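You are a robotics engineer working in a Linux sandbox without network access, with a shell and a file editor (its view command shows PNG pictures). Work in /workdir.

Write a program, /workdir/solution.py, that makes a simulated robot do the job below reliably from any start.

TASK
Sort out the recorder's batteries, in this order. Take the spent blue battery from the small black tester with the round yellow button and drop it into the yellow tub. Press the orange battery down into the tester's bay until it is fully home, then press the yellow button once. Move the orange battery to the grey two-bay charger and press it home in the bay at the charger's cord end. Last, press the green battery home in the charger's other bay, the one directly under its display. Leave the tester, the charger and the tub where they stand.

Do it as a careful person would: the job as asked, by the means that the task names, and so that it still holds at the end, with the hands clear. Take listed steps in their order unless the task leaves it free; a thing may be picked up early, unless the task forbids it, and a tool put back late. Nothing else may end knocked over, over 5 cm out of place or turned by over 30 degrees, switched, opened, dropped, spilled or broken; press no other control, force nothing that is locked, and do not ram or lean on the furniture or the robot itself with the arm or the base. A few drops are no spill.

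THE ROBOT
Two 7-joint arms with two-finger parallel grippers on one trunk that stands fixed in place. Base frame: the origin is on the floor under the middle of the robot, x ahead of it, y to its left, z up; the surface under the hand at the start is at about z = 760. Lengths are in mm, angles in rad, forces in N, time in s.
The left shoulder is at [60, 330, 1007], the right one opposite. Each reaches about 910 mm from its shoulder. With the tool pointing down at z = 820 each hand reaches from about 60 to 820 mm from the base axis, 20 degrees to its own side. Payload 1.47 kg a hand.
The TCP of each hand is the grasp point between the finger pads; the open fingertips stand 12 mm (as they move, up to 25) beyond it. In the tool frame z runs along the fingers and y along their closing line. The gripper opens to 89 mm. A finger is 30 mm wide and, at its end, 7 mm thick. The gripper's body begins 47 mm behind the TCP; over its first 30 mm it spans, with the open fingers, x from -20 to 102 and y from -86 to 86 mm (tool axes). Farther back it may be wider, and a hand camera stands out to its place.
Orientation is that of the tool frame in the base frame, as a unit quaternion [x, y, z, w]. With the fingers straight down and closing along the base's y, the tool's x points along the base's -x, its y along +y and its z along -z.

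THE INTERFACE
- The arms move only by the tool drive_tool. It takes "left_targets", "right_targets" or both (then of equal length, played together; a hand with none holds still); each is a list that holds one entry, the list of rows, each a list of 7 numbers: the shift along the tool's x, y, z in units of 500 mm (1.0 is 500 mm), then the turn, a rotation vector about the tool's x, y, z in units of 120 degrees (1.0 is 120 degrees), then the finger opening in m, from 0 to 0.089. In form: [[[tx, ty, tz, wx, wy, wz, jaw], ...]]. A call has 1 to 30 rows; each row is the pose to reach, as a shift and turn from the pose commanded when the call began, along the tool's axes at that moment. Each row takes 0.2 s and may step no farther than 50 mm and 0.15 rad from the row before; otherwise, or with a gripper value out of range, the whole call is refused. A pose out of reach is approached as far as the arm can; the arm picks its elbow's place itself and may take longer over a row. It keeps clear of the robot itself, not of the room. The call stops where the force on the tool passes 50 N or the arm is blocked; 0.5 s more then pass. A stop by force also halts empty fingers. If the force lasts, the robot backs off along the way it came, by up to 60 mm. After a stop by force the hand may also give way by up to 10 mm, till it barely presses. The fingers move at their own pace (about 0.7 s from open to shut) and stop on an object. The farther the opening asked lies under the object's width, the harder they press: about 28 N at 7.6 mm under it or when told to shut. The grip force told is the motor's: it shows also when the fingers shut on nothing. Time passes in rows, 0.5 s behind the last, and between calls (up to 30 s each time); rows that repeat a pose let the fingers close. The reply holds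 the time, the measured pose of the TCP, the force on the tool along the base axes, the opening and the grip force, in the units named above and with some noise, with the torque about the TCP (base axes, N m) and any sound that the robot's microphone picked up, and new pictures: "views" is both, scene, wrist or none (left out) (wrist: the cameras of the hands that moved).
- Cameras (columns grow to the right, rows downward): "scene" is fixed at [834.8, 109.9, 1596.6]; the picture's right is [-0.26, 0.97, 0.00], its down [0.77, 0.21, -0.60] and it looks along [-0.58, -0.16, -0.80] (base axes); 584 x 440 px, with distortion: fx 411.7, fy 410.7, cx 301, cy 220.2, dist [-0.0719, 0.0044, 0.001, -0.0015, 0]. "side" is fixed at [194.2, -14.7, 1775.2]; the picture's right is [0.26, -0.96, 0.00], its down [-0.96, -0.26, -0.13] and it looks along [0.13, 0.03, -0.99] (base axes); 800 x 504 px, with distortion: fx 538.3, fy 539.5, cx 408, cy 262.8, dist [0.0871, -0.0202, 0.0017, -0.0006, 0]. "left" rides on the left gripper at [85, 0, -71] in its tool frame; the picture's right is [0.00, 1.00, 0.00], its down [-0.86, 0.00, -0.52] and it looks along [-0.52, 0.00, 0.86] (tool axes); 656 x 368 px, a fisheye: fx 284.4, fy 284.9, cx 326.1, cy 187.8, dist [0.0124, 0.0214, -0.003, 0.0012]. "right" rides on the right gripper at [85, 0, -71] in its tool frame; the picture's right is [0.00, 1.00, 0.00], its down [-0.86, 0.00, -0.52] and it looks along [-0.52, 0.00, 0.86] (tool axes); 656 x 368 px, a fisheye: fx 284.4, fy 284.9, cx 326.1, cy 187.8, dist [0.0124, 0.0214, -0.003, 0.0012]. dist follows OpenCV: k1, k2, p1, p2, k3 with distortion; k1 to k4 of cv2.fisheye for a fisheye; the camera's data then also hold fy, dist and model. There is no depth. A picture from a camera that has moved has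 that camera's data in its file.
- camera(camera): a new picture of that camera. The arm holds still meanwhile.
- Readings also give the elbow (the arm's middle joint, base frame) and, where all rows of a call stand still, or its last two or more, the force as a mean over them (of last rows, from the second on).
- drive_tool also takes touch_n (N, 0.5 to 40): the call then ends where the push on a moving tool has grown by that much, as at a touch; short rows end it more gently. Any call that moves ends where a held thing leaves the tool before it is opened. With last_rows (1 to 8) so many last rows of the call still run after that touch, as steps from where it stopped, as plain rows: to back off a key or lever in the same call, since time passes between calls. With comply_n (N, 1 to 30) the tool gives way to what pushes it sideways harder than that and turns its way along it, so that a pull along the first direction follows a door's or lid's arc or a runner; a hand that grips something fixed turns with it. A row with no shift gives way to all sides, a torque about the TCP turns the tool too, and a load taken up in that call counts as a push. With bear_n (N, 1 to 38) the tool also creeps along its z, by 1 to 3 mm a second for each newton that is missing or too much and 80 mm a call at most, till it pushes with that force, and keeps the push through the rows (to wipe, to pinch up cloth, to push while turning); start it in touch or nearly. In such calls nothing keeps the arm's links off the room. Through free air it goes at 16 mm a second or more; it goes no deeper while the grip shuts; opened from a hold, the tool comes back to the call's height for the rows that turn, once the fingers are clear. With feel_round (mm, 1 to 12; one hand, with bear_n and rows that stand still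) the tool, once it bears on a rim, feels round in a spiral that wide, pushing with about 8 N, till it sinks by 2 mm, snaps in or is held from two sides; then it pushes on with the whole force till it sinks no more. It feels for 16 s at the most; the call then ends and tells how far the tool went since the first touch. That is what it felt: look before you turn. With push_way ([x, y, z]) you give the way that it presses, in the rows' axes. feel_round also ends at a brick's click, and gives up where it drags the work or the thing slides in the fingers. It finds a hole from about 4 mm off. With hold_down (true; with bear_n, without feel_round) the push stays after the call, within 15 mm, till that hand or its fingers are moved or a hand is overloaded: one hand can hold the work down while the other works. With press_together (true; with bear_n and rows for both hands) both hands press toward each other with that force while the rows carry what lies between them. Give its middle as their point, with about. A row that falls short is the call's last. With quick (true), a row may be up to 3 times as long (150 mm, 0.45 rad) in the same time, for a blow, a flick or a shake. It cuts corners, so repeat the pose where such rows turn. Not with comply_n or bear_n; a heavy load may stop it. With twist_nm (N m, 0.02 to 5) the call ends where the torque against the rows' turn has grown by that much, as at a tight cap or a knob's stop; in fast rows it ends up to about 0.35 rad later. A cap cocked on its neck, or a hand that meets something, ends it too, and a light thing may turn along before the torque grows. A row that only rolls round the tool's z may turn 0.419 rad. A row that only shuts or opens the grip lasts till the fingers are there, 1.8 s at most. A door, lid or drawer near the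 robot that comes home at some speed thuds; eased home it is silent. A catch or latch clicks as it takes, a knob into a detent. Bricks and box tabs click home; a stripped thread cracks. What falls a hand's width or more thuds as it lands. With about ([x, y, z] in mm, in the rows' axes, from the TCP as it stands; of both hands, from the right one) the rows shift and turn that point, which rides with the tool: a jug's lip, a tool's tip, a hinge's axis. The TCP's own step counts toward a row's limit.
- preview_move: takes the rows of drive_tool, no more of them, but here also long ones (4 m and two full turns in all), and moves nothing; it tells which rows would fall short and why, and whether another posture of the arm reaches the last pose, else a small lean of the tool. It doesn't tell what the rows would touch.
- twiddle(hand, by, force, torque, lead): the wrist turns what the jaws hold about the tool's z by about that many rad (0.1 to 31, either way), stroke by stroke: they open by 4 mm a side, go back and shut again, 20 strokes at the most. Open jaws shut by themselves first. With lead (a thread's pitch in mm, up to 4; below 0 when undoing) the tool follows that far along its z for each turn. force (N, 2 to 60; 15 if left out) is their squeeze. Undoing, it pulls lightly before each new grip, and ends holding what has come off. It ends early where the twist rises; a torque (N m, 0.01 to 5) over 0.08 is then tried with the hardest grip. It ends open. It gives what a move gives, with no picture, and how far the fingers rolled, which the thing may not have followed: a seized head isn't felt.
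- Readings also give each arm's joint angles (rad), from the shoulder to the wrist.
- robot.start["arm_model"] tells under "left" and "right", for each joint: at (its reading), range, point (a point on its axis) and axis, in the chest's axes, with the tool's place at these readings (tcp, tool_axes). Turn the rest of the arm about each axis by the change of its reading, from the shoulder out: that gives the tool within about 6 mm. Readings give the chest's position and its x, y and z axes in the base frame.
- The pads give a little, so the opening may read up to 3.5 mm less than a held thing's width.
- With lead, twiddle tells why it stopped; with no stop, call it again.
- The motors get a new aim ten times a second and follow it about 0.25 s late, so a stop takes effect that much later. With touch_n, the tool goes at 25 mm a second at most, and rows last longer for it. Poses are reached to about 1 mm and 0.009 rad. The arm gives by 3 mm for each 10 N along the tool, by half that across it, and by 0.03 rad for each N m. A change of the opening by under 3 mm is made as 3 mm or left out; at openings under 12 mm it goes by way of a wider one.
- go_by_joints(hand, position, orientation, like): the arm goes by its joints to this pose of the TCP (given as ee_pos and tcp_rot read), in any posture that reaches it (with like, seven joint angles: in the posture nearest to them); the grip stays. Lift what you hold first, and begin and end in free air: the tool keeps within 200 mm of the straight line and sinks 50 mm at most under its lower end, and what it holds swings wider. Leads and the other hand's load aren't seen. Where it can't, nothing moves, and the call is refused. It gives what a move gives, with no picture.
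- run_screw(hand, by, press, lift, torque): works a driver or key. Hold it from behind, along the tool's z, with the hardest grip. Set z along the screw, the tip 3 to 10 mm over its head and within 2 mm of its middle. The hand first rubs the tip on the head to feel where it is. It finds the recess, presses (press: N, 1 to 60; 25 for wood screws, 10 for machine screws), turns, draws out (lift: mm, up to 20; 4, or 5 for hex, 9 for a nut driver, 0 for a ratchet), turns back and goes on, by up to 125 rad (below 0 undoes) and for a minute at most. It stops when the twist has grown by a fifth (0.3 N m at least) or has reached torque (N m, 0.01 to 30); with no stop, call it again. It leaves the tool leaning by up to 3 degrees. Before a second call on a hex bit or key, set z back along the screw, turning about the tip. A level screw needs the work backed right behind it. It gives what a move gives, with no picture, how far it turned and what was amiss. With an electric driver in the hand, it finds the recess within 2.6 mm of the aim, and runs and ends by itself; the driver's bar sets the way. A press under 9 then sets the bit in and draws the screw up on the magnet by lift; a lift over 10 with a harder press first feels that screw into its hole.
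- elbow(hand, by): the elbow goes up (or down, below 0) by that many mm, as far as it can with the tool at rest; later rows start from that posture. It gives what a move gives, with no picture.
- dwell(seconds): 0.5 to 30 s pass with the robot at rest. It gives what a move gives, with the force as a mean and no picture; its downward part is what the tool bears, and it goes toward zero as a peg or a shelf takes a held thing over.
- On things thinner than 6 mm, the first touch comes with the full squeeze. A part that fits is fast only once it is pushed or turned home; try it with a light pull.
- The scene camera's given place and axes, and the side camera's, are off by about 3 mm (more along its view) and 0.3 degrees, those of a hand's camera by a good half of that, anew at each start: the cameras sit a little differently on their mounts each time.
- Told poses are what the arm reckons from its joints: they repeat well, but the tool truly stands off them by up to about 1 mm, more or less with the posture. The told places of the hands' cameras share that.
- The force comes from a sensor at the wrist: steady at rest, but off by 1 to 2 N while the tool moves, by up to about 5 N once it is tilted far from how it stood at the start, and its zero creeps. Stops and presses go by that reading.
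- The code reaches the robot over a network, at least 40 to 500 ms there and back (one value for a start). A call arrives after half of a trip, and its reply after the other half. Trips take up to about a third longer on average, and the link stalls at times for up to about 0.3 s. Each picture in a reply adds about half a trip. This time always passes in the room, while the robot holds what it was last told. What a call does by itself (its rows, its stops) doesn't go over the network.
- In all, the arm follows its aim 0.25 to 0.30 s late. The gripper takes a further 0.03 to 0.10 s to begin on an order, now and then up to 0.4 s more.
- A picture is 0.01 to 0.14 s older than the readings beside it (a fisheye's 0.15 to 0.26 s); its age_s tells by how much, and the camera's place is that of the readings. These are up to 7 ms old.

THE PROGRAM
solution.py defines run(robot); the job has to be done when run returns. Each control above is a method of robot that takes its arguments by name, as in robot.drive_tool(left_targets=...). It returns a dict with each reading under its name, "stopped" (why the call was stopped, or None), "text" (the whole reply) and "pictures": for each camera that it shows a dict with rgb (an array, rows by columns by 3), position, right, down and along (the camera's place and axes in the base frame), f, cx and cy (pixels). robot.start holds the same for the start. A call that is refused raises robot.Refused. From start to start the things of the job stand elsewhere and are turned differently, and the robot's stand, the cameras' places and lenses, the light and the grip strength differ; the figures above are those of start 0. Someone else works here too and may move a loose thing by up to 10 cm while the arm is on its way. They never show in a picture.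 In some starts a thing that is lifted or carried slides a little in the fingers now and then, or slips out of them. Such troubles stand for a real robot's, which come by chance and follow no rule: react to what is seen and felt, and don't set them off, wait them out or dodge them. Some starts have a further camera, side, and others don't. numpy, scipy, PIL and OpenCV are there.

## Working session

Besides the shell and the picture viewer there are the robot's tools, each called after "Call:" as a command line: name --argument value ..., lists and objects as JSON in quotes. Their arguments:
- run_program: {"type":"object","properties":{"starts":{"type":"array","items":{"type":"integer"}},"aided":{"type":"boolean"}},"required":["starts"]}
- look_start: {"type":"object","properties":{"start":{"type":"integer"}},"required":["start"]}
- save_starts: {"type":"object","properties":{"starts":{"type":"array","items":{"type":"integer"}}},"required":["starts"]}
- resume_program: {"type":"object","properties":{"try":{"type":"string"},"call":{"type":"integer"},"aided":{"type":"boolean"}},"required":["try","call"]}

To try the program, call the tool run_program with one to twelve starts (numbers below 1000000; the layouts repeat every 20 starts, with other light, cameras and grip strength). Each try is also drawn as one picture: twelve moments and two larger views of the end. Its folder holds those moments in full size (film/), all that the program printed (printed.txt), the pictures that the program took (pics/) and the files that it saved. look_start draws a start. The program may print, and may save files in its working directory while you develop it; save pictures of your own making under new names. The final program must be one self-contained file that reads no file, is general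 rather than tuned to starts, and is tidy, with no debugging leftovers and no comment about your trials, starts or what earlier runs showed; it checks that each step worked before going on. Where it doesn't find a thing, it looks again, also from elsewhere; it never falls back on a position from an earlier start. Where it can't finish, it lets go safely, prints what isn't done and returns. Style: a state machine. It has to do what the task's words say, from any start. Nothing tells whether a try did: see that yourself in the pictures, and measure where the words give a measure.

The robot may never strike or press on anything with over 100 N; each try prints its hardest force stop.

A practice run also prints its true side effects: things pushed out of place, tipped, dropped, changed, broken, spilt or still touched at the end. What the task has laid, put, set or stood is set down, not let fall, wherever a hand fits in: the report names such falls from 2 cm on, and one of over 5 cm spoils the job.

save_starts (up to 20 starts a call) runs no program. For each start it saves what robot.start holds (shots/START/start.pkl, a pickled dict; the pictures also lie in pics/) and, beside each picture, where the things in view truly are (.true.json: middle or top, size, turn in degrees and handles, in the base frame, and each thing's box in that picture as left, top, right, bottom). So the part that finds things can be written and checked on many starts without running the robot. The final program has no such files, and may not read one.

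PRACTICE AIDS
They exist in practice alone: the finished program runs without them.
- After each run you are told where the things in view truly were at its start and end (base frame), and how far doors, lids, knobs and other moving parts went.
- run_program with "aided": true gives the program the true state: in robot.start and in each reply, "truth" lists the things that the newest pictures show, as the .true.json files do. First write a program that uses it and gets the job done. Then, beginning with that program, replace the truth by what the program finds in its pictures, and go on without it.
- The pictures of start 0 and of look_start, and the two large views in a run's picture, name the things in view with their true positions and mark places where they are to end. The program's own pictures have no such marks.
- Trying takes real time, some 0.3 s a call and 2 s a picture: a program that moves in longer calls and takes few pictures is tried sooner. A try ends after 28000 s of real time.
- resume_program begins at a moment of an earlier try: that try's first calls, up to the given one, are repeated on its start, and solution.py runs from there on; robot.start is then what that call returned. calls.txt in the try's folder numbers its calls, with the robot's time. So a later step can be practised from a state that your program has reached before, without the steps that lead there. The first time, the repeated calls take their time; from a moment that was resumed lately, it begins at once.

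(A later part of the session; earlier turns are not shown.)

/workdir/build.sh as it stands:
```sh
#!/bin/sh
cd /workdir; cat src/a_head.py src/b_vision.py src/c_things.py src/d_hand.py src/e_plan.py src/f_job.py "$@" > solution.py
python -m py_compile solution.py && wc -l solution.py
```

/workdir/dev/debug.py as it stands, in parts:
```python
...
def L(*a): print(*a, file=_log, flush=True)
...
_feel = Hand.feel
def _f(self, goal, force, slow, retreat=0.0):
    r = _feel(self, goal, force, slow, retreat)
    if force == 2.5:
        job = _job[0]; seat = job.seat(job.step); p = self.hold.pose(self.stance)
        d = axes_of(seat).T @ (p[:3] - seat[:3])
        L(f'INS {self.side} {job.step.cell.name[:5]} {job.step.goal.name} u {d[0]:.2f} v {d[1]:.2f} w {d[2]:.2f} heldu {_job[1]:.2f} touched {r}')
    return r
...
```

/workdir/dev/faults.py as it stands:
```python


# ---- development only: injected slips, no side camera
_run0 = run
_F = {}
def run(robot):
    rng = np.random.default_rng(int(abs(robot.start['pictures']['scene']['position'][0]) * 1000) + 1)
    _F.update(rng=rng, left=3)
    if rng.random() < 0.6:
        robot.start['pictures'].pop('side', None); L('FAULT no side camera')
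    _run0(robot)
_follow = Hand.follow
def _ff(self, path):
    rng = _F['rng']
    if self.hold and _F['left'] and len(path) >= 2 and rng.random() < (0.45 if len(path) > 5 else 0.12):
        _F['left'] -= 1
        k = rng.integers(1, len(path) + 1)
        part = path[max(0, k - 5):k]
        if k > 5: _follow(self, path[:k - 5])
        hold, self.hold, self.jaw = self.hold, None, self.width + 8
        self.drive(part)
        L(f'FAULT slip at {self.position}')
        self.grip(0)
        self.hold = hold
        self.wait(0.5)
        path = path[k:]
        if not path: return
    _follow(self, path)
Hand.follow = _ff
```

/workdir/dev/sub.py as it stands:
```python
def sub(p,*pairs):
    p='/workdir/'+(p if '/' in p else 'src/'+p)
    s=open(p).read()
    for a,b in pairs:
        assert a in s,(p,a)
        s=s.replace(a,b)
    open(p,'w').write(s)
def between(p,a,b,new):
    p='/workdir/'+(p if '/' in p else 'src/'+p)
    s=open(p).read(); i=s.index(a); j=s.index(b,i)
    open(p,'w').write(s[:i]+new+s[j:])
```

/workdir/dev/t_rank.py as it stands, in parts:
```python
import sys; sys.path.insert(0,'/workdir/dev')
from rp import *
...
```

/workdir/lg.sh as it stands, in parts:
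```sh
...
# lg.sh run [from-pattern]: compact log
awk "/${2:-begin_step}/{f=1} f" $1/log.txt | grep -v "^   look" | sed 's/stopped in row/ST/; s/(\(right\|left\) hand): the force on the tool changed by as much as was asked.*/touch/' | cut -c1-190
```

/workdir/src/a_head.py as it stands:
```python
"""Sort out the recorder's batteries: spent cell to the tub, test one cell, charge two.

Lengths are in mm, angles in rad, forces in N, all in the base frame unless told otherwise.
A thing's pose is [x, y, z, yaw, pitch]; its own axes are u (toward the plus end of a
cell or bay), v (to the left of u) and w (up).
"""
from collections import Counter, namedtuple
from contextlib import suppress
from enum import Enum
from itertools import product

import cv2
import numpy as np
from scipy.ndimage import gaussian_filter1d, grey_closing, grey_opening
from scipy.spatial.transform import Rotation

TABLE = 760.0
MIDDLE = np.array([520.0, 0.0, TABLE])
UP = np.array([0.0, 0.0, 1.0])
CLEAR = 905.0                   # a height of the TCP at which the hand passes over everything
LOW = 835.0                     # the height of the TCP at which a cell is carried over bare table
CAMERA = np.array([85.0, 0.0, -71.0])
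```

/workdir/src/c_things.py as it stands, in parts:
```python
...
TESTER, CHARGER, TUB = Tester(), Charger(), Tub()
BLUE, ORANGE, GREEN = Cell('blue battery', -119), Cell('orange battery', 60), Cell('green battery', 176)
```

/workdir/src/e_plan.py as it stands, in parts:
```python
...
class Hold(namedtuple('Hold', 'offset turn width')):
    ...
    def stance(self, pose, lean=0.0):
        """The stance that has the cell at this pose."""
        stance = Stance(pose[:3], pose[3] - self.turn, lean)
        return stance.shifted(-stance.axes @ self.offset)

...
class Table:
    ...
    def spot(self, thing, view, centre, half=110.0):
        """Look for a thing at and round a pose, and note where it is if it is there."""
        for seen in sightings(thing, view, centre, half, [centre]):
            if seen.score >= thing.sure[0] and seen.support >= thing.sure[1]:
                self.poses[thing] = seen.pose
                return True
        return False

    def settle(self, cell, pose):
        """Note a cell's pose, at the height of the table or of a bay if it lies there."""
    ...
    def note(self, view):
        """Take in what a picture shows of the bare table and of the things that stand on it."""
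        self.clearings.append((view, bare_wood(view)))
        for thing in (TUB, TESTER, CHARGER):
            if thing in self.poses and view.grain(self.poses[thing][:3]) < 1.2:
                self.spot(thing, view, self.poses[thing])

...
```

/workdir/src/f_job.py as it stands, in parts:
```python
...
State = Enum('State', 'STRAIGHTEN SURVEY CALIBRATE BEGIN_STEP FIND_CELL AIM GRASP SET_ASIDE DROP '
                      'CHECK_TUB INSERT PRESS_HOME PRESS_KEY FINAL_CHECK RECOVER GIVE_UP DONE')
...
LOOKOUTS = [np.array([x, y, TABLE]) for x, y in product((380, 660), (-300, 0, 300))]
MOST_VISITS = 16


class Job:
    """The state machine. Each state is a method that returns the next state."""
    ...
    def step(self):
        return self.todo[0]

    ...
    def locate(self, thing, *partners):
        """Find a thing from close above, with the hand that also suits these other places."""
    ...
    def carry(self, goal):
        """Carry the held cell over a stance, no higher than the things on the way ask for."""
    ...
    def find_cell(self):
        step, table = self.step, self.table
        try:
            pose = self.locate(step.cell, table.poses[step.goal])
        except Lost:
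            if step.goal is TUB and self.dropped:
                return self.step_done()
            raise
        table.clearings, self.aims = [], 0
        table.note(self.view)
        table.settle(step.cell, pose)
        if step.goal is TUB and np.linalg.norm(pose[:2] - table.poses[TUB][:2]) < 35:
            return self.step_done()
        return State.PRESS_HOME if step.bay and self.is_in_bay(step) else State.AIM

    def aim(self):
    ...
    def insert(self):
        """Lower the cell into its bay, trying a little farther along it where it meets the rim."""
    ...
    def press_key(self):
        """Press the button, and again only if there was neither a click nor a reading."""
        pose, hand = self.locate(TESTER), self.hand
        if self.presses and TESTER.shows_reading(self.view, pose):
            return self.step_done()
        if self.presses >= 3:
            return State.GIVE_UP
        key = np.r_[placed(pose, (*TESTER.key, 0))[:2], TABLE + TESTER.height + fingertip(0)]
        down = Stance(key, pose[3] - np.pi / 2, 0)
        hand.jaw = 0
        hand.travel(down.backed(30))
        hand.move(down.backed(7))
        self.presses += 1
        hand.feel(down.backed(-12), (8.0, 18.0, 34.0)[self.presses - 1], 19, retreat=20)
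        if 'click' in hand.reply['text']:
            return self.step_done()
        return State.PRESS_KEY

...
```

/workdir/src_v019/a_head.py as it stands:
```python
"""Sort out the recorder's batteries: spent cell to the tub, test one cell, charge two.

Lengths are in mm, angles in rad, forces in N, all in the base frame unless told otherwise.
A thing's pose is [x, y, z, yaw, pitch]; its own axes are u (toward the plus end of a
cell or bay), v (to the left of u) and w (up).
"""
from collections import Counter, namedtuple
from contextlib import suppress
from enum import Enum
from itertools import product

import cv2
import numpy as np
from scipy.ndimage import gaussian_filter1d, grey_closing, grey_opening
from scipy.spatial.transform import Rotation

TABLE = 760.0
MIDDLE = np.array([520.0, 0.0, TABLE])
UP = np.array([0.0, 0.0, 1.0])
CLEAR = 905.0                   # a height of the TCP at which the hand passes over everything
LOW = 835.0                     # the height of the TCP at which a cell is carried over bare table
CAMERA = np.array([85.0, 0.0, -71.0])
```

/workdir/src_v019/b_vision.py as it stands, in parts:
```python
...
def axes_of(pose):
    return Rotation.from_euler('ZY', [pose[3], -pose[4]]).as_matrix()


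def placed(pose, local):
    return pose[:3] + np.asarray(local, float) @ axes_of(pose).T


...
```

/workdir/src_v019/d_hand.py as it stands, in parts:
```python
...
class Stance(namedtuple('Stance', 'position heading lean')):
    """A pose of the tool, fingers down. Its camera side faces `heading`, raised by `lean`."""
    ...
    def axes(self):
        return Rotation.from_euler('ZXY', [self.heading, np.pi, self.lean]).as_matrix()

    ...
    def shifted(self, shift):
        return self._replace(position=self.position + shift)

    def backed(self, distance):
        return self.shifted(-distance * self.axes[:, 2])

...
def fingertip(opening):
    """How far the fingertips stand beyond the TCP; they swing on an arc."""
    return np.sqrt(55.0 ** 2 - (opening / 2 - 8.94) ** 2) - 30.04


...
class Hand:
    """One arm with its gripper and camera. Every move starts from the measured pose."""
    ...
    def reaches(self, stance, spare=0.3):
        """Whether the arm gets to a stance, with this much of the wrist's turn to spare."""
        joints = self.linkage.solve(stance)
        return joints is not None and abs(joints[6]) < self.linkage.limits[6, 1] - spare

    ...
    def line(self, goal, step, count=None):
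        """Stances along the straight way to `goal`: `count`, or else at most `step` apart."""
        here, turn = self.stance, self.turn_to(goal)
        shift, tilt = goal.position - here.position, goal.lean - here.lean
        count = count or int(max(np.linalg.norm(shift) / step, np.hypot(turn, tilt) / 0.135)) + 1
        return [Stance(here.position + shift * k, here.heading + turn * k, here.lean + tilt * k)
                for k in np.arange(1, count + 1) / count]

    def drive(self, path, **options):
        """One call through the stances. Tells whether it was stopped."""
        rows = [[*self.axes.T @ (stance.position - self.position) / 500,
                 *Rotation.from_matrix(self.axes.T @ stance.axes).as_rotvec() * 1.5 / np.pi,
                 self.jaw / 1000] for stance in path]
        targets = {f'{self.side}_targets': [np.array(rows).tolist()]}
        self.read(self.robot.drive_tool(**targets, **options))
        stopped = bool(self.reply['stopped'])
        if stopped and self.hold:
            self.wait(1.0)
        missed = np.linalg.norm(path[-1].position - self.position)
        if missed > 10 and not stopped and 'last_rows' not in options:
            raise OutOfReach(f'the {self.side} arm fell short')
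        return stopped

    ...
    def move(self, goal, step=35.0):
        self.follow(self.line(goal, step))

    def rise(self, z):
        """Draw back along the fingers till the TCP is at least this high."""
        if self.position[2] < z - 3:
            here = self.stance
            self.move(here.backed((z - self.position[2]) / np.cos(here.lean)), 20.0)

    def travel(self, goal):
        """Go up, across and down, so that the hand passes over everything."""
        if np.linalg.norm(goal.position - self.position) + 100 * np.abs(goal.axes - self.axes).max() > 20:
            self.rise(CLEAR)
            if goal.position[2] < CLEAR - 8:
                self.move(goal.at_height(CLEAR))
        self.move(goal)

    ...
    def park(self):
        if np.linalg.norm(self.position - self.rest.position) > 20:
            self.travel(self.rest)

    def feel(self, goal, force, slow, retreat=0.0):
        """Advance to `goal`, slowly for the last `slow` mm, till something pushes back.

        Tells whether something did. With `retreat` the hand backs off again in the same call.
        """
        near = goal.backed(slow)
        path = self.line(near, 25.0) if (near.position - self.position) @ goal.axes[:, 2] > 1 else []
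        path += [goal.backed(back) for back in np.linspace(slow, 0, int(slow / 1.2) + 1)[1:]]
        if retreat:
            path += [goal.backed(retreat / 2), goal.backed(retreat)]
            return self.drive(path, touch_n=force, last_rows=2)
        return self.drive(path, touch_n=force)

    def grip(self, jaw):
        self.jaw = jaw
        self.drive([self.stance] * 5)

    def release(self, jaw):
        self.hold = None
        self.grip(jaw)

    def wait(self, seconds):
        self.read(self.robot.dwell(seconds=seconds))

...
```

```bash
cd /workdir && awk '/== drop/{f=1} /todo=4/{f=0} f' runs/021_start49/log.txt | grep -v "look\|see test\|see charg" | sed 's/stopped in row/ST/; s/(\(right\|left\) hand): the force on the tool changed by as much as was asked.*/touch/' | cut -c1-150 | grep "FAULT\|grip cost\|touch_n\|fit \|see blue\|see tub" | head -60; ls runs/021_start49/pics | grep png | head -60 | paste -s
```

```text
   see tub 110.0 0.1s [295.  -24.9 843.9] -0.0 s1.10 u1.00; [294.9 -24.9 844.1] -2.0 s1.09 u1.00;
   see blue battery 110.0 0.5s [443.6 -74.8 765.1] 101.2 s1.27 u1.00; [442.2 -75.5 785. ] 101.0 s1.26 u0.75;
   see tub 110.0 0.1s [294.6 -24.5 844.6] 8.0 s0.96 u0.88; [294.6 -24.5 844.6] 8.0 s0.96 u0.88;
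   grip cost 0.3 [443.6 -74.8 788.1] turn 0 lean 0 off [ 0.   0.  20.9] open 32 rest False direct True 0.1s
   see tub 110.0 0.1s [294.  -25.4 844.3] -4.0 s0.90 u0.54; [293.9 -25.4 844.2] 8.0 s0.90 u0.50;
   fit blue battery [442.9 -74.5 767.7] [102.8   2.6] u0.80 like 1.27
   grip cost 0.0 [442.9 -74.5 788. ] turn 90 lean 0 off [ 0.   0.  20.8] open 62 rest False direct True 0.2s
   see tub 110.0 0.1s [294.3 -24.5 844.7] -4.0 s0.37 u0.43; [373.9 -14.5 845.4] 2.0 s0.33 u0.14;
   fit blue battery [443.2 -75.2 769.9] [101.5  -2.4] u0.83 like 1.28
   grip cost 0.0 [443.2 -75.2 788. ] turn 90 lean 0 off [ 0.   0.  20.8] open 62 rest False direct True 0.4s
   r 15 zmax 874 to [443.2 -75.2 788. ] h11 l0.00 err [ 0.3 -0.2  6.7] w62.0 q [0.  0.6 0.6] {'touch_n': 4.0} ST 12 touch
   see tub 110.0 0.1s [294.9 -25.2 843.9] -4.0 s1.11 u1.00; [294.9 -25.2 843.8] -6.0 s1.11 u1.00;
   see blue battery 110.0 0.9s [443.1 -74.8 765.6] 101.4 s1.27 u1.00; [443.1 -74.8 765.7] 101.4 s1.28 u1.00;
   see tub 110.0 0.2s [294.3 -24.5 844.5] -4.0 s0.98 u0.93; [294.3 -24.5 844.6] 6.0 s0.96 u0.88;
   grip cost 0.3 [443.1 -74.8 788.1] turn 0 lean 0 off [ 0.   0.  20.9] open 32 rest False direct True 0.3s
   see tub 110.0 0.1s [294.2 -25.5 844.2] -4.0 s0.90 u0.54; [294.3 -25.6 844.2] -2.0 s0.90 u0.50;
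   fit blue battery [442.7 -74.7 767.4] [102.1   2.6] u1.00 like 1.27
   grip cost 0.3 [442.7 -74.7 788.1] turn 0 lean 0 off [ 0.   0.  20.9] open 32 rest False direct True 0.2s
   r 15 zmax 874 to [442.7 -74.7 788.1] h102 l0.00 err [-0.1 -0.3  9.9] w31.9 q [ 0.3  0.3 -1.1] {'touch_n': 4.0} ST 11 touch
   see tub 110.0 0.2s [295.1 -25.2 843.9] -4.0 s1.14 u1.00; [295.1 -25.2 843.9] -4.0 s1.14 u1.00;
   see blue battery 110.0 0.5s [443.2 -74.9 766.4] 101.0 s1.27 u1.00; [443.2 -74.9 766.7] 101.0 s1.27 u1.00;
   see tub 110.0 0.1s [294.4 -24.5 844.5] -4.0 s0.98 u0.93; [294.3 -24.5 844.5] 2.0 s0.96 u0.86;
   grip cost 0.7 [443.2 -74.9 788.1] turn 180 lean 0 off [ 0.   0.  20.9] open 32 rest False direct True 0.2s
   see tub 110.0 0.1s [294.6 -23.9 844.8] -4.0 s0.92 u0.81; [340.4 -62.9 845.1] -6.0 s0.57 u0.11;
   fit blue battery [443.1 -74.8 766.5] [101.9   0.8] u1.00 like 1.28
   grip cost 0.7 [443.1 -74.8 788.1] turn 180 lean 0 off [ 0.   0.  20.9] open 32 rest False direct True 0.1s
   r 15 zmax 874 to [443.1 -74.8 788.1] h-78 l0.00 err [ 0.5 -0.5  9.7] w31.9 q [-0.2  0.7  2.2] {'touch_n': 4.0} ST 10 touch
   see tub 110.0 0.1s [294.8 -25.1 844. ] -4.0 s1.09 u1.00; [294.8 -25.1 844. ] 6.0 s1.09 u1.00;
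   see blue battery 110.0 0.5s [443.3 -74.8 766.2] 100.9 s1.27 u1.00; [443.3 -74.8 766.6] 100.8 s1.27 u1.00;
   see tub 110.0 0.1s [294.6 -24.4 844.5] -4.0 s1.00 u0.89; [294.5 -24.4 844.4] 4.0 s0.96 u0.81;
   grip cost 3.6 [443.3 -74.8 788. ] turn -90 lean 0 off [ 0.   0.  20.8] open 62 rest False direct True 0.2s
   see tub 110.0 0.0s [295.3 -24.4 844.4] -4.0 s0.09 u0.31;
   fit blue battery [443.2 -74.9 764.1] [101.5  -0.4] u0.75 like 1.04
   grip cost 4.4 [435.  -76.6 786.9] turn 90 lean 0.4 off [ 0.   0.  21.4] open 62 rest True direct True 0.2s
   see tub 110.0 0.0s [294.9 -24.5 845.1] -4.0 s0.01 u0.29;
   fit blue battery [443.3 -74.6 765.2] [101.3   0.4] u1.00 like 1.28
   grip cost 3.6 [443.3 -74.6 788. ] turn -90 lean 0 off [ 0.   0.  20.8] open 62 rest False direct True 0.2s
   see tub 110.0 0.0s [295.5 -24.1 844.4] -4.0 s0.12 u0.28;
   fit blue battery [443.1 -74.9 764.4] [101.6  -0.6] u0.63 like 0.97
   see blue battery 30 0.3s [446.1 -74.5 764. ] 100.3 s1.23 u0.82; [445.8 -74.8 763.8] 99.3 s1.23 u0.82;
   grip cost 3.6 [446.1 -74.5 788. ] turn -90 lean 0 off [ 0.   0.  20.8] open 62 rest False direct True 0.2s
   r 15 zmax 874 to [446.1 -74.5 788. ] h-170 l0.00 err [0.6 0.3 6.4] w62.0 q [ 0.5  0.1 -2.7] {'touch_n': 4.0} ST 14 touch
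   see tub 110.0 0.3s [295.2 -25.2 843.8] -4.0 s1.08 u1.00; [295.2 -25.2 843.8] -8.0 s1.06 u1.00;
   see blue battery 110.0 0.5s [443.3 -74.8 764.9] 100.8 s1.27 u1.00; [443.3 -74.8 765.1] 100.8 s1.27 u1.00;
   see tub 110.0 0.1s [294.6 -24.5 844.4] -4.0 s0.96 u0.84; [294.7 -24.5 844.5] -6.0 s0.96 u0.84;
   grip cost 4.4 [435.1 -76.3 786.9] turn 90 lean 0.4 off [ 0.   0.  21.4] open 62 rest True direct True 0.2s
   see tub 110.0 0.0s [295.1 -24.6 845.2] -4.0 s-0.11 u0.34;
   fit blue battery [443.3 -74.6 764.6] [101.5   0.3] u1.00 like 1.28
   grip cost 4.4 [435.1 -76.2 786.9] turn 90 lean 0.4 off [ 0.   0.  21.4] open 62 rest True direct True 0.2s
   r 15 zmax 865 to [436.7 -75.9 783.2] h12 l0.40 err [-7.  -1.4 14.7] w62.0 q [-1.5  2.2  0.6] {'touch_n': 4.0} ST 6 touch
   see tub 110.0 0.1s [295.2 -25.1 843.9] -4.0 s1.06 u1.00; [295.2 -25.1 843.9] -8.0 s1.06 u1.00;
   see blue battery 110.0 0.6s [443.2 -74.7 764.5] 100.9 s1.27 u1.00; [443.2 -74.7 764.6] 100.9 s1.27 u1.00;
   see tub 110.0 0.1s [294.4 -24.5 844.6] -4.0 s0.96 u0.93; [294.5 -24.4 844.6] 6.0 s0.96 u0.88;
   grip cost 4.4 [451.4 -73.1 786.9] turn 90 lean -0.4 off [ 0.   0.  21.4] open 62 rest True direct True 0.2s
   see tub 110.0 0.0s [293.  -24.1 845. ] -4.0 s0.14 u0.34;
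   fit blue battery [443.1 -75.  769.6] [101.5  -0.9] u0.83 like 1.26
   grip cost 4.4 [451.2 -73.3 786.9] turn 90 lean -0.4 off [ 0.   0.  21.4] open 62 rest True direct True 0.2s
   r 16 zmax 870 to [449.7 -73.7 783.2] h12 l-0.40 err [2.4 0.6 4.4] w62.0 q [0.2 0.3 0.4] {'touch_n': 4.0} ST 16 touch
   see tub 110.0 0.1s [294.2 -25.6 844.2] -4.0 s0.73 u0.54; [296.  -12.3 843.4] -2.0 s0.62 u0.21;
   r 4 zmax 864 to [294.2 -25.6 840. ] h40 l0.00 err [ 0.4  0.5 -0.7] w50.5 q [0.4 0.5 0.2] {'touch_n': 3.0} 
000_left.png	000_right.png	000_scene.png	000_side.png	007_left.png	012_right.png	016_right.png	021_right.png	026_right.png	031_right.png	037_right.png	045_left.png	050_left.png	055_left.png	061_left.png	067_right.png	068_scene.png	069_side.png	072_right.png	086_right.png	089_right.png	090_scene.png	091_side.png	094_right.png	099_right.png	107_right.png	111_right.png	112_scene.png	113_side.png	116_right.png	124_right.png	128_right.png	129_scene.png	130_side.png	133_right.png	141_right.png	145_right.png	146_scene.png	147_side.png	150_right.png	157_right.png	163_right.png	171_right.png	174_right.png	175_scene.png	176_side.png	180_right.png	188_right.png	191_right.png	192_scene.png	193_side.png	197_right.png	205_right.png	214_right.png	217_right.png	218_scene.png	219_side.png	222_right.png	236_right.png	237_scene.png
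```

```bash
cd /workdir && cat > dev/keytest.py <<'EOF'


def _heard(hand):
    r = hand.reply
    return (' '.join(l for l in r['text'].split('\n') if l.startswith('heard')) or '-') + f" z{hand.position[2]:.1f} F{r[hand.side+'_force'][2]:.1f} {'ST' if r['stopped'] else ''}"
def _exp(self):
    pose, hand = self.locate(TESTER), self.hand
    key = np.r_[placed(pose, (*TESTER.key, 0))[:2], TABLE + TESTER.height + fingertip(0)]
    down = Stance(key, pose[3] - np.pi / 2, 0)
    hand.jaw = 0
    hand.travel(down.backed(30))
    out = open('key.txt', 'w')
    def P(*a): print(*a, file=out, flush=True)
    P('down', down.position)
    # slow steps: where does it click?
    hand.move(down.backed(5))
    for d in np.r_[np.arange(3, -4.1, -0.5), np.arange(-3.5, 4.1, 0.5)]:
        hand.drive([down.backed(d)] * 3); P('step', d, _heard(hand))
    for k in range(6):
        hand.move(down.backed(7))
        hand.feel(down.backed(-12), 8, 19); a = _heard(hand)
        hand.wait(1.0); b = _heard(hand)
        hand.move(down.backed(15)); P('split', a, '|', b, '|', _heard(hand))
    for k in range(12):
        hand.move(down.backed(7))
        hand.feel(down.backed(-12), 8, 19, retreat=20); a = _heard(hand)
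        hand.wait(1.0); P('last_rows', a, '|', _heard(hand))
    P(hand.reply['text'])
    for k in range(12):
        hand.move(down.backed(7))
        hand.drive([down.backed(d) for d in (3, -1, -4, -4, 5, 15)]); a = _heard(hand)
        hand.wait(1.0); P('plain', a, '|', _heard(hand))
    hand.park()
    return State.DONE
Job.begin_step = _exp
EOF
./build.sh dev/debug.py dev/keytest.py
```

```text
1433 solution.py
```

Call:
run_program --starts '[49,45]'

```text
start 49: the program ran to its end; ended at 291 s after 185 calls; force stops 1, the hardest at 50 N; side effects: none; picture: runs/022_start49/film.png
truly, at the start (base frame, mm): alkaline battery middle [519.0, -90.0, 779.0], turned 90.0 degrees; used battery tub middle [295.0, -24.0, 803.0], turned -62.0 degrees; rechargeable battery middle [424.0, -41.0, 767.0], turned 72.0 degrees; tester bay top [519.0, -90.0, 771.0], turned 90.0 degrees; test key middle [549.0, -69.0, 781.0], slid to -0.0 (shut 0.0, open 1.0); rear charger bay top [437.0, 48.0, 777.0], turned 94.0 degrees; rechargeable battery middle [609.0, 95.0, 767.0], turned -83.0 degrees; front charger bay top [459.0, 50.0, 777.0], turned 94.0 degrees; battery charger plug middle [287.0, 112.0, 828.0], turned 90.0 degrees; card backup drive plug middle [287.0, 208.0, 828.0], turned 90.0 degrees; headphones middle [371.0, -250.0, 800.0], turned 90.0 degrees; battery charger cord middle [344.0, 81.0, 768.0]; card backup drive cord middle [350.0, 232.0, 768.0]; copy key middle [504.0, 248.0, 792.0], slid to -0.0 (shut 0.0, open 1.0); battery charger middle [465.0, 50.0, 773.0], turned 94.0 degrees; card backup drive middle [480.0, 250.0, 776.0], turned 85.0 degrees
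truly, at the end (base frame, mm): alkaline battery middle [520.0, -85.0, 779.0], turned 90.0 degrees; used battery tub middle [295.0, -24.0, 803.0], turned -62.0 degrees; rechargeable battery middle [424.0, -41.0, 767.0], turned 72.0 degrees; tester bay top [519.0, -85.0, 771.0], turned 90.0 degrees; test key middle [549.0, -64.0, 781.0], slid to -0.0 (shut 0.0, open 1.0); rear charger bay top [437.0, 48.0, 777.0], turned 94.0 degrees; rechargeable battery middle [609.0, 95.0, 767.0], turned -83.0 degrees; front charger bay top [459.0, 50.0, 777.0], turned 94.0 degrees; card backup drive plug middle [287.0, 208.0, 828.0], turned 90.0 degrees; headphones middle [371.0, -250.0, 800.0], turned 90.0 degrees; card backup drive cord middle [350.0, 232.0, 768.0]; headphone cable middle [379.0, -470.0, 762.0]; copy key middle [504.0, 248.0, 792.0], slid to -0.0 (shut 0.0, open 1.0); card backup drive middle [480.0, 250.0, 776.0], turned 85.0 degrees; battery charger plug middle [287.0, 112.0, 828.0], turned 90.0 degrees; headphone plug middle [496.0, -540.0, 764.0], turned 90.0 degrees
truly, parts that move: test key slides from 0 (shut) to 1 (open) mm: -0 at the start, -0 to 1.2 on the way, -0 at the end; copy key slides from 0 (shut) to 1 (open) mm: -0 at the start, -0 to -0 on the way, -0 at the end

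start 45: the program ran to its end; ended at 310 s after 184 calls; force stops 1, the hardest at 52 N; side effects: none; picture: runs/022_start45/film.png
truly, at the start (base frame, mm): alkaline battery middle [519.0, -140.0, 779.0], turned 90.0 degrees; used battery tub middle [276.0, -147.0, 803.0], turned 167.0 degrees; rechargeable battery middle [394.0, -148.0, 767.0], turned 27.0 degrees; tester bay top [519.0, -140.0, 771.0], turned 90.0 degrees; test key middle [549.0, -119.0, 781.0], slid to -0.0 (shut 0.0, open 1.0); rear charger bay top [437.0, -2.0, 777.0], turned 94.0 degrees; rechargeable battery middle [585.0, 44.0, 767.0], turned 66.0 degrees; front charger bay top [459.0, 0.0, 777.0], turned 94.0 degrees; battery charger plug middle [287.0, 62.0, 828.0], turned 90.0 degrees; card backup drive plug middle [287.0, 158.0, 828.0], turned 90.0 degrees; headphones middle [371.0, -300.0, 800.0], turned 90.0 degrees; battery charger cord middle [344.0, 31.0, 768.0]; copy key middle [504.0, 198.0, 792.0], slid to -0.0 (shut 0.0, open 1.0); card backup drive cord middle [350.0, 182.0, 768.0]; card backup drive middle [480.0, 200.0, 776.0], turned 85.0 degrees; battery charger middle [465.0, 0.0, 773.0], turned 94.0 degrees
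truly, at the end (base frame, mm): alkaline battery middle [522.0, -134.0, 779.0], turned 91.0 degrees; used battery tub middle [276.0, -147.0, 803.0], turned 167.0 degrees; rechargeable battery middle [394.0, -148.0, 767.0], turned 27.0 degrees; tester bay top [523.0, -134.0, 771.0], turned 91.0 degrees; test key middle [552.0, -112.0, 781.0], slid to -0.0 (shut 0.0, open 1.0); rear charger bay top [437.0, -2.0, 777.0], turned 94.0 degrees; rechargeable battery middle [585.0, 44.0, 767.0], turned 66.0 degrees; front charger bay top [459.0, 0.0, 777.0], turned 94.0 degrees; headphones middle [371.0, -300.0, 800.0], turned 90.0 degrees; card backup drive plug middle [287.0, 158.0, 828.0], turned 90.0 degrees; card backup drive cord middle [350.0, 182.0, 768.0]; headphone cable middle [379.0, -520.0, 762.0]; copy key middle [504.0, 198.0, 792.0], slid to -0.0 (shut 0.0, open 1.0); card backup drive middle [480.0, 200.0, 776.0], turned 85.0 degrees; battery charger plug middle [287.0, 62.0, 828.0], turned 90.0 degrees; headphone plug middle [496.0, -590.0, 764.0], turned 90.0 degrees
truly, parts that move: test key slides from 0 (shut) to 1 (open) mm: -0 at the start, -0 to 1.2 on the way, -0 at the end; copy key slides from 0 (shut) to 1 (open) mm: -0 at the start, -0 to -0 on the way, -0 at the end
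```

```bash
cd /workdir && ls -d runs/022*; paste <(grep "^down\|^step\|^split\|^last\|^plain" runs/022_start49/key.txt) <(grep "^down\|^step\|^split\|^last\|^plain" runs/022_start45/key.txt)
```

```text
runs/022_start45
runs/022_start49
down [549.2 -70.7 805. ]	down [ 548.5 -117.9  805. ]
step 3.0 - z807.6 F0.0 	step 3.0 - z808.3 F0.0 
step 2.5 - z807.7 F0.2 	step 2.5 - z806.9 F0.4 
step 2.0 - z806.7 F0.2 	step 2.0 - z807.0 F-0.1 
step 1.5 - z806.7 F0.0 	step 1.5 - z807.0 F0.2 
step 1.0 - z805.8 F1.6 	step 1.0 - z806.9 F1.6 
step 0.5 heard: click z805.4 F1.7 	step 0.5 heard: click z805.6 F2.7 
step 0.0 - z805.4 F1.8 	step 0.0 - z805.4 F4.7 
step -0.5 - z805.1 F3.7 	step -0.5 - z805.4 F5.1 
step -1.0 - z805.0 F6.1 	step -1.0 - z805.4 F8.5 
step -1.5 - z805.0 F7.1 	step -1.5 - z805.4 F11.5 
step -2.0 - z804.9 F10.2 	step -2.0 - z805.4 F15.0 
step -2.5 - z804.9 F13.8 	step -2.5 - z805.4 F20.2 
step -3.0 - z804.9 F18.7 	step -3.0 - z805.4 F24.4 
step -3.5 - z804.9 F24.5 	step -3.5 - z805.3 F31.8 
step -4.0 - z804.9 F30.9 	step -4.0 - z805.3 F39.3 
step -3.5 - z804.9 F38.3 	step -3.5 - z805.3 F45.9 
step -3.0 - z804.9 F43.1 	step -3.0 heard: click z805.6 F4.1 ST
step -2.5 - z804.9 F45.5 	step -2.5 - z805.5 F8.5 
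step -2.0 - z804.9 F48.4 	step -2.0 - z805.4 F11.2 
step -1.5 - z804.9 F48.9 	step -1.5 - z805.5 F13.4 
step -1.0 - z805.3 F3.8 ST	step -1.0 - z805.4 F16.1 
step -0.5 - z805.3 F4.3 	step -0.5 - z805.5 F18.2 
step 0.0 - z805.1 F3.9 	step 0.0 - z805.5 F18.0 
step 0.5 - z805.3 F3.9 	step 0.5 - z805.5 F17.9 
step 1.0 - z805.3 F2.7 	step 1.0 - z805.5 F18.6 
step 1.5 - z805.9 F1.5 	step 1.5 - z805.5 F17.3 
step 2.0 - z806.6 F0.4 	step 2.0 - z805.5 F13.0 
step 2.5 - z807.8 F0.1 	step 2.5 - z805.4 F10.2 
step 3.0 - z807.6 F-0.1 	step 3.0 - z805.4 F7.5 
step 3.5 - z808.5 F-0.2 	step 3.5 - z805.5 F4.4 
step 4.0 - z808.5 F-0.3 	step 4.0 - z808.6 F0.1 
split heard: click z805.6 F1.5 ST | - z805.2 F2.0  | - z819.7 F0.1 	split heard: click z806.3 F2.1 ST | heard: click z806.1 F2.3  | - z819.2 F0.1 
split heard: click z805.6 F1.9 ST | - z805.7 F1.6  | - z819.6 F-0.1 	split heard: click z806.0 F2.1 ST | heard: click z806.1 F2.7  | - z819.1 F0.1 
split heard: click z805.8 F1.7 ST | - z805.4 F2.2  | - z819.2 F-0.2 	split heard: click z806.2 F2.4 ST | heard: click z806.0 F2.7  | - z819.1 F-0.1 
split heard: click z805.6 F1.8 ST | - z805.4 F2.1  | - z819.7 F-0.1 	split heard: click z806.2 F2.4 ST | - z805.9 F2.6  | - z819.6 F0.1 
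split heard: click z805.4 F2.1 ST | - z805.5 F1.9  | - z819.2 F0.1 	split heard: click z806.3 F2.4 ST | - z806.3 F2.3  | - z818.8 F0.3 
split heard: click z805.7 F1.9 ST | - z805.3 F2.4  | - z819.8 F-0.2 	split heard: click z806.3 F2.1 ST | - z806.3 F2.3  | - z818.8 F0.2 
last_rows heard: click z825.1 F-0.2  | - z824.9 F-0.3 	last_rows heard: click, click z825.7 F0.2  | - z825.5 F0.4 
last_rows heard: click z825.5 F0.0  | - z825.2 F0.0 	last_rows heard: click z825.4 F0.2  | - z825.3 F0.1 
last_rows heard: click z824.8 F-0.2  | - z824.9 F-0.2 	last_rows heard: click z825.1 F-0.2  | - z825.3 F0.0 
last_rows heard: click z825.0 F-0.2  | - z824.8 F-0.2 	last_rows heard: click z825.3 F0.1  | - z825.3 F-0.1 
last_rows heard: click z824.7 F0.0  | - z824.7 F0.0 	last_rows heard: click z825.2 F0.0  | - z825.3 F-0.1 
last_rows heard: click z824.9 F0.1  | - z824.7 F0.0 	last_rows heard: click z825.8 F-0.4  | - z825.6 F0.0 
last_rows heard: click z825.4 F0.1  | - z825.2 F0.1 	last_rows heard: click z825.3 F0.1  | - z825.2 F-0.1 
last_rows heard: click z825.3 F0.0  | - z825.1 F0.0 	last_rows heard: click z825.5 F0.0  | - z825.3 F0.3 
last_rows heard: click, click z825.0 F-0.1  | - z825.2 F0.0 	last_rows heard: click z825.1 F0.2  | - z825.0 F0.1 
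last_rows heard: click z824.9 F-0.1  | - z824.9 F-0.1 	last_rows heard: click z825.2 F0.0  | - z825.3 F0.2 
last_rows heard: click z825.5 F0.1  | - z825.3 F0.1 	last_rows heard: click z825.7 F-0.2  | - z825.5 F0.0 
last_rows heard: click z825.0 F-0.1  | - z825.0 F-0.2 	last_rows heard: click z825.3 F-0.1  | - z825.1 F0.2 
plain heard: click z819.5 F-0.1  | - z819.6 F-0.1 	plain heard: click z819.8 F0.0  | - z820.2 F0.0 
plain heard: click z819.2 F0.1  | - z820.1 F0.1 	plain heard: click z820.1 F-0.2  | - z819.9 F-0.1 
plain heard: click z820.3 F0.1  | - z820.1 F0.0 	plain heard: click z819.7 F-0.4  | - z819.7 F-0.2 
plain heard: click z819.7 F0.0  | - z819.7 F0.0 	plain heard: click z820.3 F-0.2  | - z820.2 F-0.2 
plain heard: click z819.8 F0.2  | - z819.9 F0.1 	plain heard: click z819.6 F-0.2  | - z820.0 F0.1 
plain heard: click z819.0 F-0.2  | - z819.1 F-0.1 	plain heard: click z820.0 F-0.1  | - z819.9 F-0.1 
plain heard: click z819.4 F-0.2  | - z819.6 F0.0 	plain heard: click z820.1 F-0.1  | - z820.2 F-0.3 
plain heard: click z819.6 F0.0  | - z819.8 F0.3 	plain heard: click z819.6 F-0.3  | - z819.4 F-0.3 
plain heard: click z819.7 F0.1  | - z819.8 F0.2 	plain heard: click z820.0 F-0.1  | - z819.9 F-0.2 
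plain heard: click z820.1 F0.0  | - z820.0 F0.1 	plain heard: click z819.4 F-0.3  | - z819.5 F-0.1 
plain heard: click z819.6 F0.1  | - z820.4 F0.2 	plain heard: click z820.1 F-0.5  | - z820.1 F-0.1 
plain heard: click z820.2 F0.2  | - z820.1 F0.4 	plain heard: click z820.2 F-0.2  | - z820.1 F-0.3 
```

```bash
cd /workdir && cat > /tmp/e3.py <<'EOF'
import sys; sys.path.insert(0,'/workdir/dev')
from sub import *
sub('f_job.py',
('''        """Press the button, and again only if there was neither a click nor a reading."""
''', '''        """Press the button, and again only if there was neither a click nor a reading.

        The stroke goes by position: a hand that stops by touch eases off, and the button bounces.
        """
'''),
("""        self.presses += 1
        hand.feel(down.backed(-12), (8.0, 18.0, 34.0)[self.presses - 1], 19, retreat=20)
""", """        depth = KEY_DEPTHS[self.presses]
        self.presses += 1
        hand.drive([down.backed(back) for back in (3, -1, -depth, -depth, 5, 15)])
"""),
("if self.presses >= 3:", "if self.presses == len(KEY_DEPTHS):"),
("MOST_VISITS = 16\n", "KEY_DEPTHS = (4.0, 8.0, 12.0)     # how far the arm aims past the button's stop; it gives like a spring\nMOST_VISITS = 16\n"),
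("""        table.note(self.view)
        table.settle(step.cell, pose)
""", """        table.note(self.view)
        table.settle(step.cell, pose)
        for other in (BLUE, ORANGE, GREEN):
            if other is not step.cell and table.spot(other, self.view, pose):
                table.settle(other, table.poses[other])
"""))
between('d_hand.py', "    def feel(self", "    def grip(self", '''    def feel(self, goal, force, slow):
        """Advance to `goal`, slowly for the last `slow` mm. Tells whether something pushed back."""
        near = goal.backed(slow)
        path = self.line(near, 25.0) if (near.position - self.position) @ goal.axes[:, 2] > 1 else []
        path += [goal.backed(back) for back in np.linspace(slow, 0, int(slow / 1.2) + 1)[1:]]
        return self.drive(path, touch_n=force)

''')
sub('d_hand.py', ("""        missed = np.linalg.norm(path[-1].position - self.position)
        if missed > 10 and not stopped and 'last_rows' not in options:
""", """        if not stopped and np.linalg.norm(path[-1].position - self.position) > 10:
"""))
EOF
python /tmp/e3.py; sed -i 's/def _f(self, goal, force, slow, retreat=0.0):/def _f(self, goal, force, slow):/; s/r = _feel(self, goal, force, slow, retreat)/r = _feel(self, goal, force, slow)/' dev/debug.py; cat >> dev/debug.py <<'EOF'

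_wait = Hand.wait
def _w(self, s):
    try: _wait(self, s)
    finally:
        for l in self.reply['text'].split('\n'):
            if l.startswith('heard'): L('   dwell', l)
Hand.wait = _w
EOF
cat > st.sh <<'EOF'
#!/bin/sh
# state sequences with the usual stretches abbreviated
for d in "$@"; do echo "${d#runs/}: $(grep '^== ' $d/log.txt | awk '{printf "%s ", $2}' | sed 's/begin_step/|/g; s/find_cell/find/g; s/press_/p_/g; s/calibrate/cal/g; s/aim aim aim /aim aim /g; s/straighten survey cal cal cal |/S|/; s/ find aim aim grasp drop check_tub /T/; s/ find aim aim grasp insert find p_home /I/g; s/ p_key /K/; s/ final_check/F/') $(grep 'mount' $d/log.txt | awk '{printf "%s ", $NF}') clicks $(grep -o 'click' $d/log.txt | wc -l) ins $(grep -c ^INS $d/log.txt) $(grep -o 'FAULT no side' $d/log.txt)"; done
EOF
grep -h "heard" runs/02[01]*/log.txt | sed 's/.*heard/heard/' | sort | uniq -c; ./build.sh dev/debug.py dev/faults.py
```

```text
     15 heard: click
      3 heard: click, click
1436 solution.py
```

```bash
cd /workdir && cat >> dev/faults.py <<'EOF'

_ins = Job.insert
def _fi(self):
    hand, rng = self.hand, _F['rng']
    if _F['left'] and rng.random() < 0.3:
        _F['left'] -= 1
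        seat = self.seat(self.step)
        off = axes_of(seat) @ np.r_[rng.choice([-1, 1]) * rng.uniform(2, 9), rng.uniform(-1, 1) * rng.choice([1, 12]), 0]
        st = hand.hold.stance(seat).backed(10).shifted(off)
        if hand.reaches(st):
            self.carry(st); hand.feel(st.backed(-3), 3, 8)
            L('FAULT rim release', off)
            self.table.poses[self.step.cell] = seat
            hand.release(hand.width + 6); hand.rise(CLEAR)
            return State.FIND_CELL
    return _ins(self)
Job.insert = _fi
EOF
sed -i 's/rng.random() < 0.6:/rng.random() < 0.5:/' dev/faults.py; ./build.sh dev/debug.py dev/faults.py
```

```text
1453 solution.py
```

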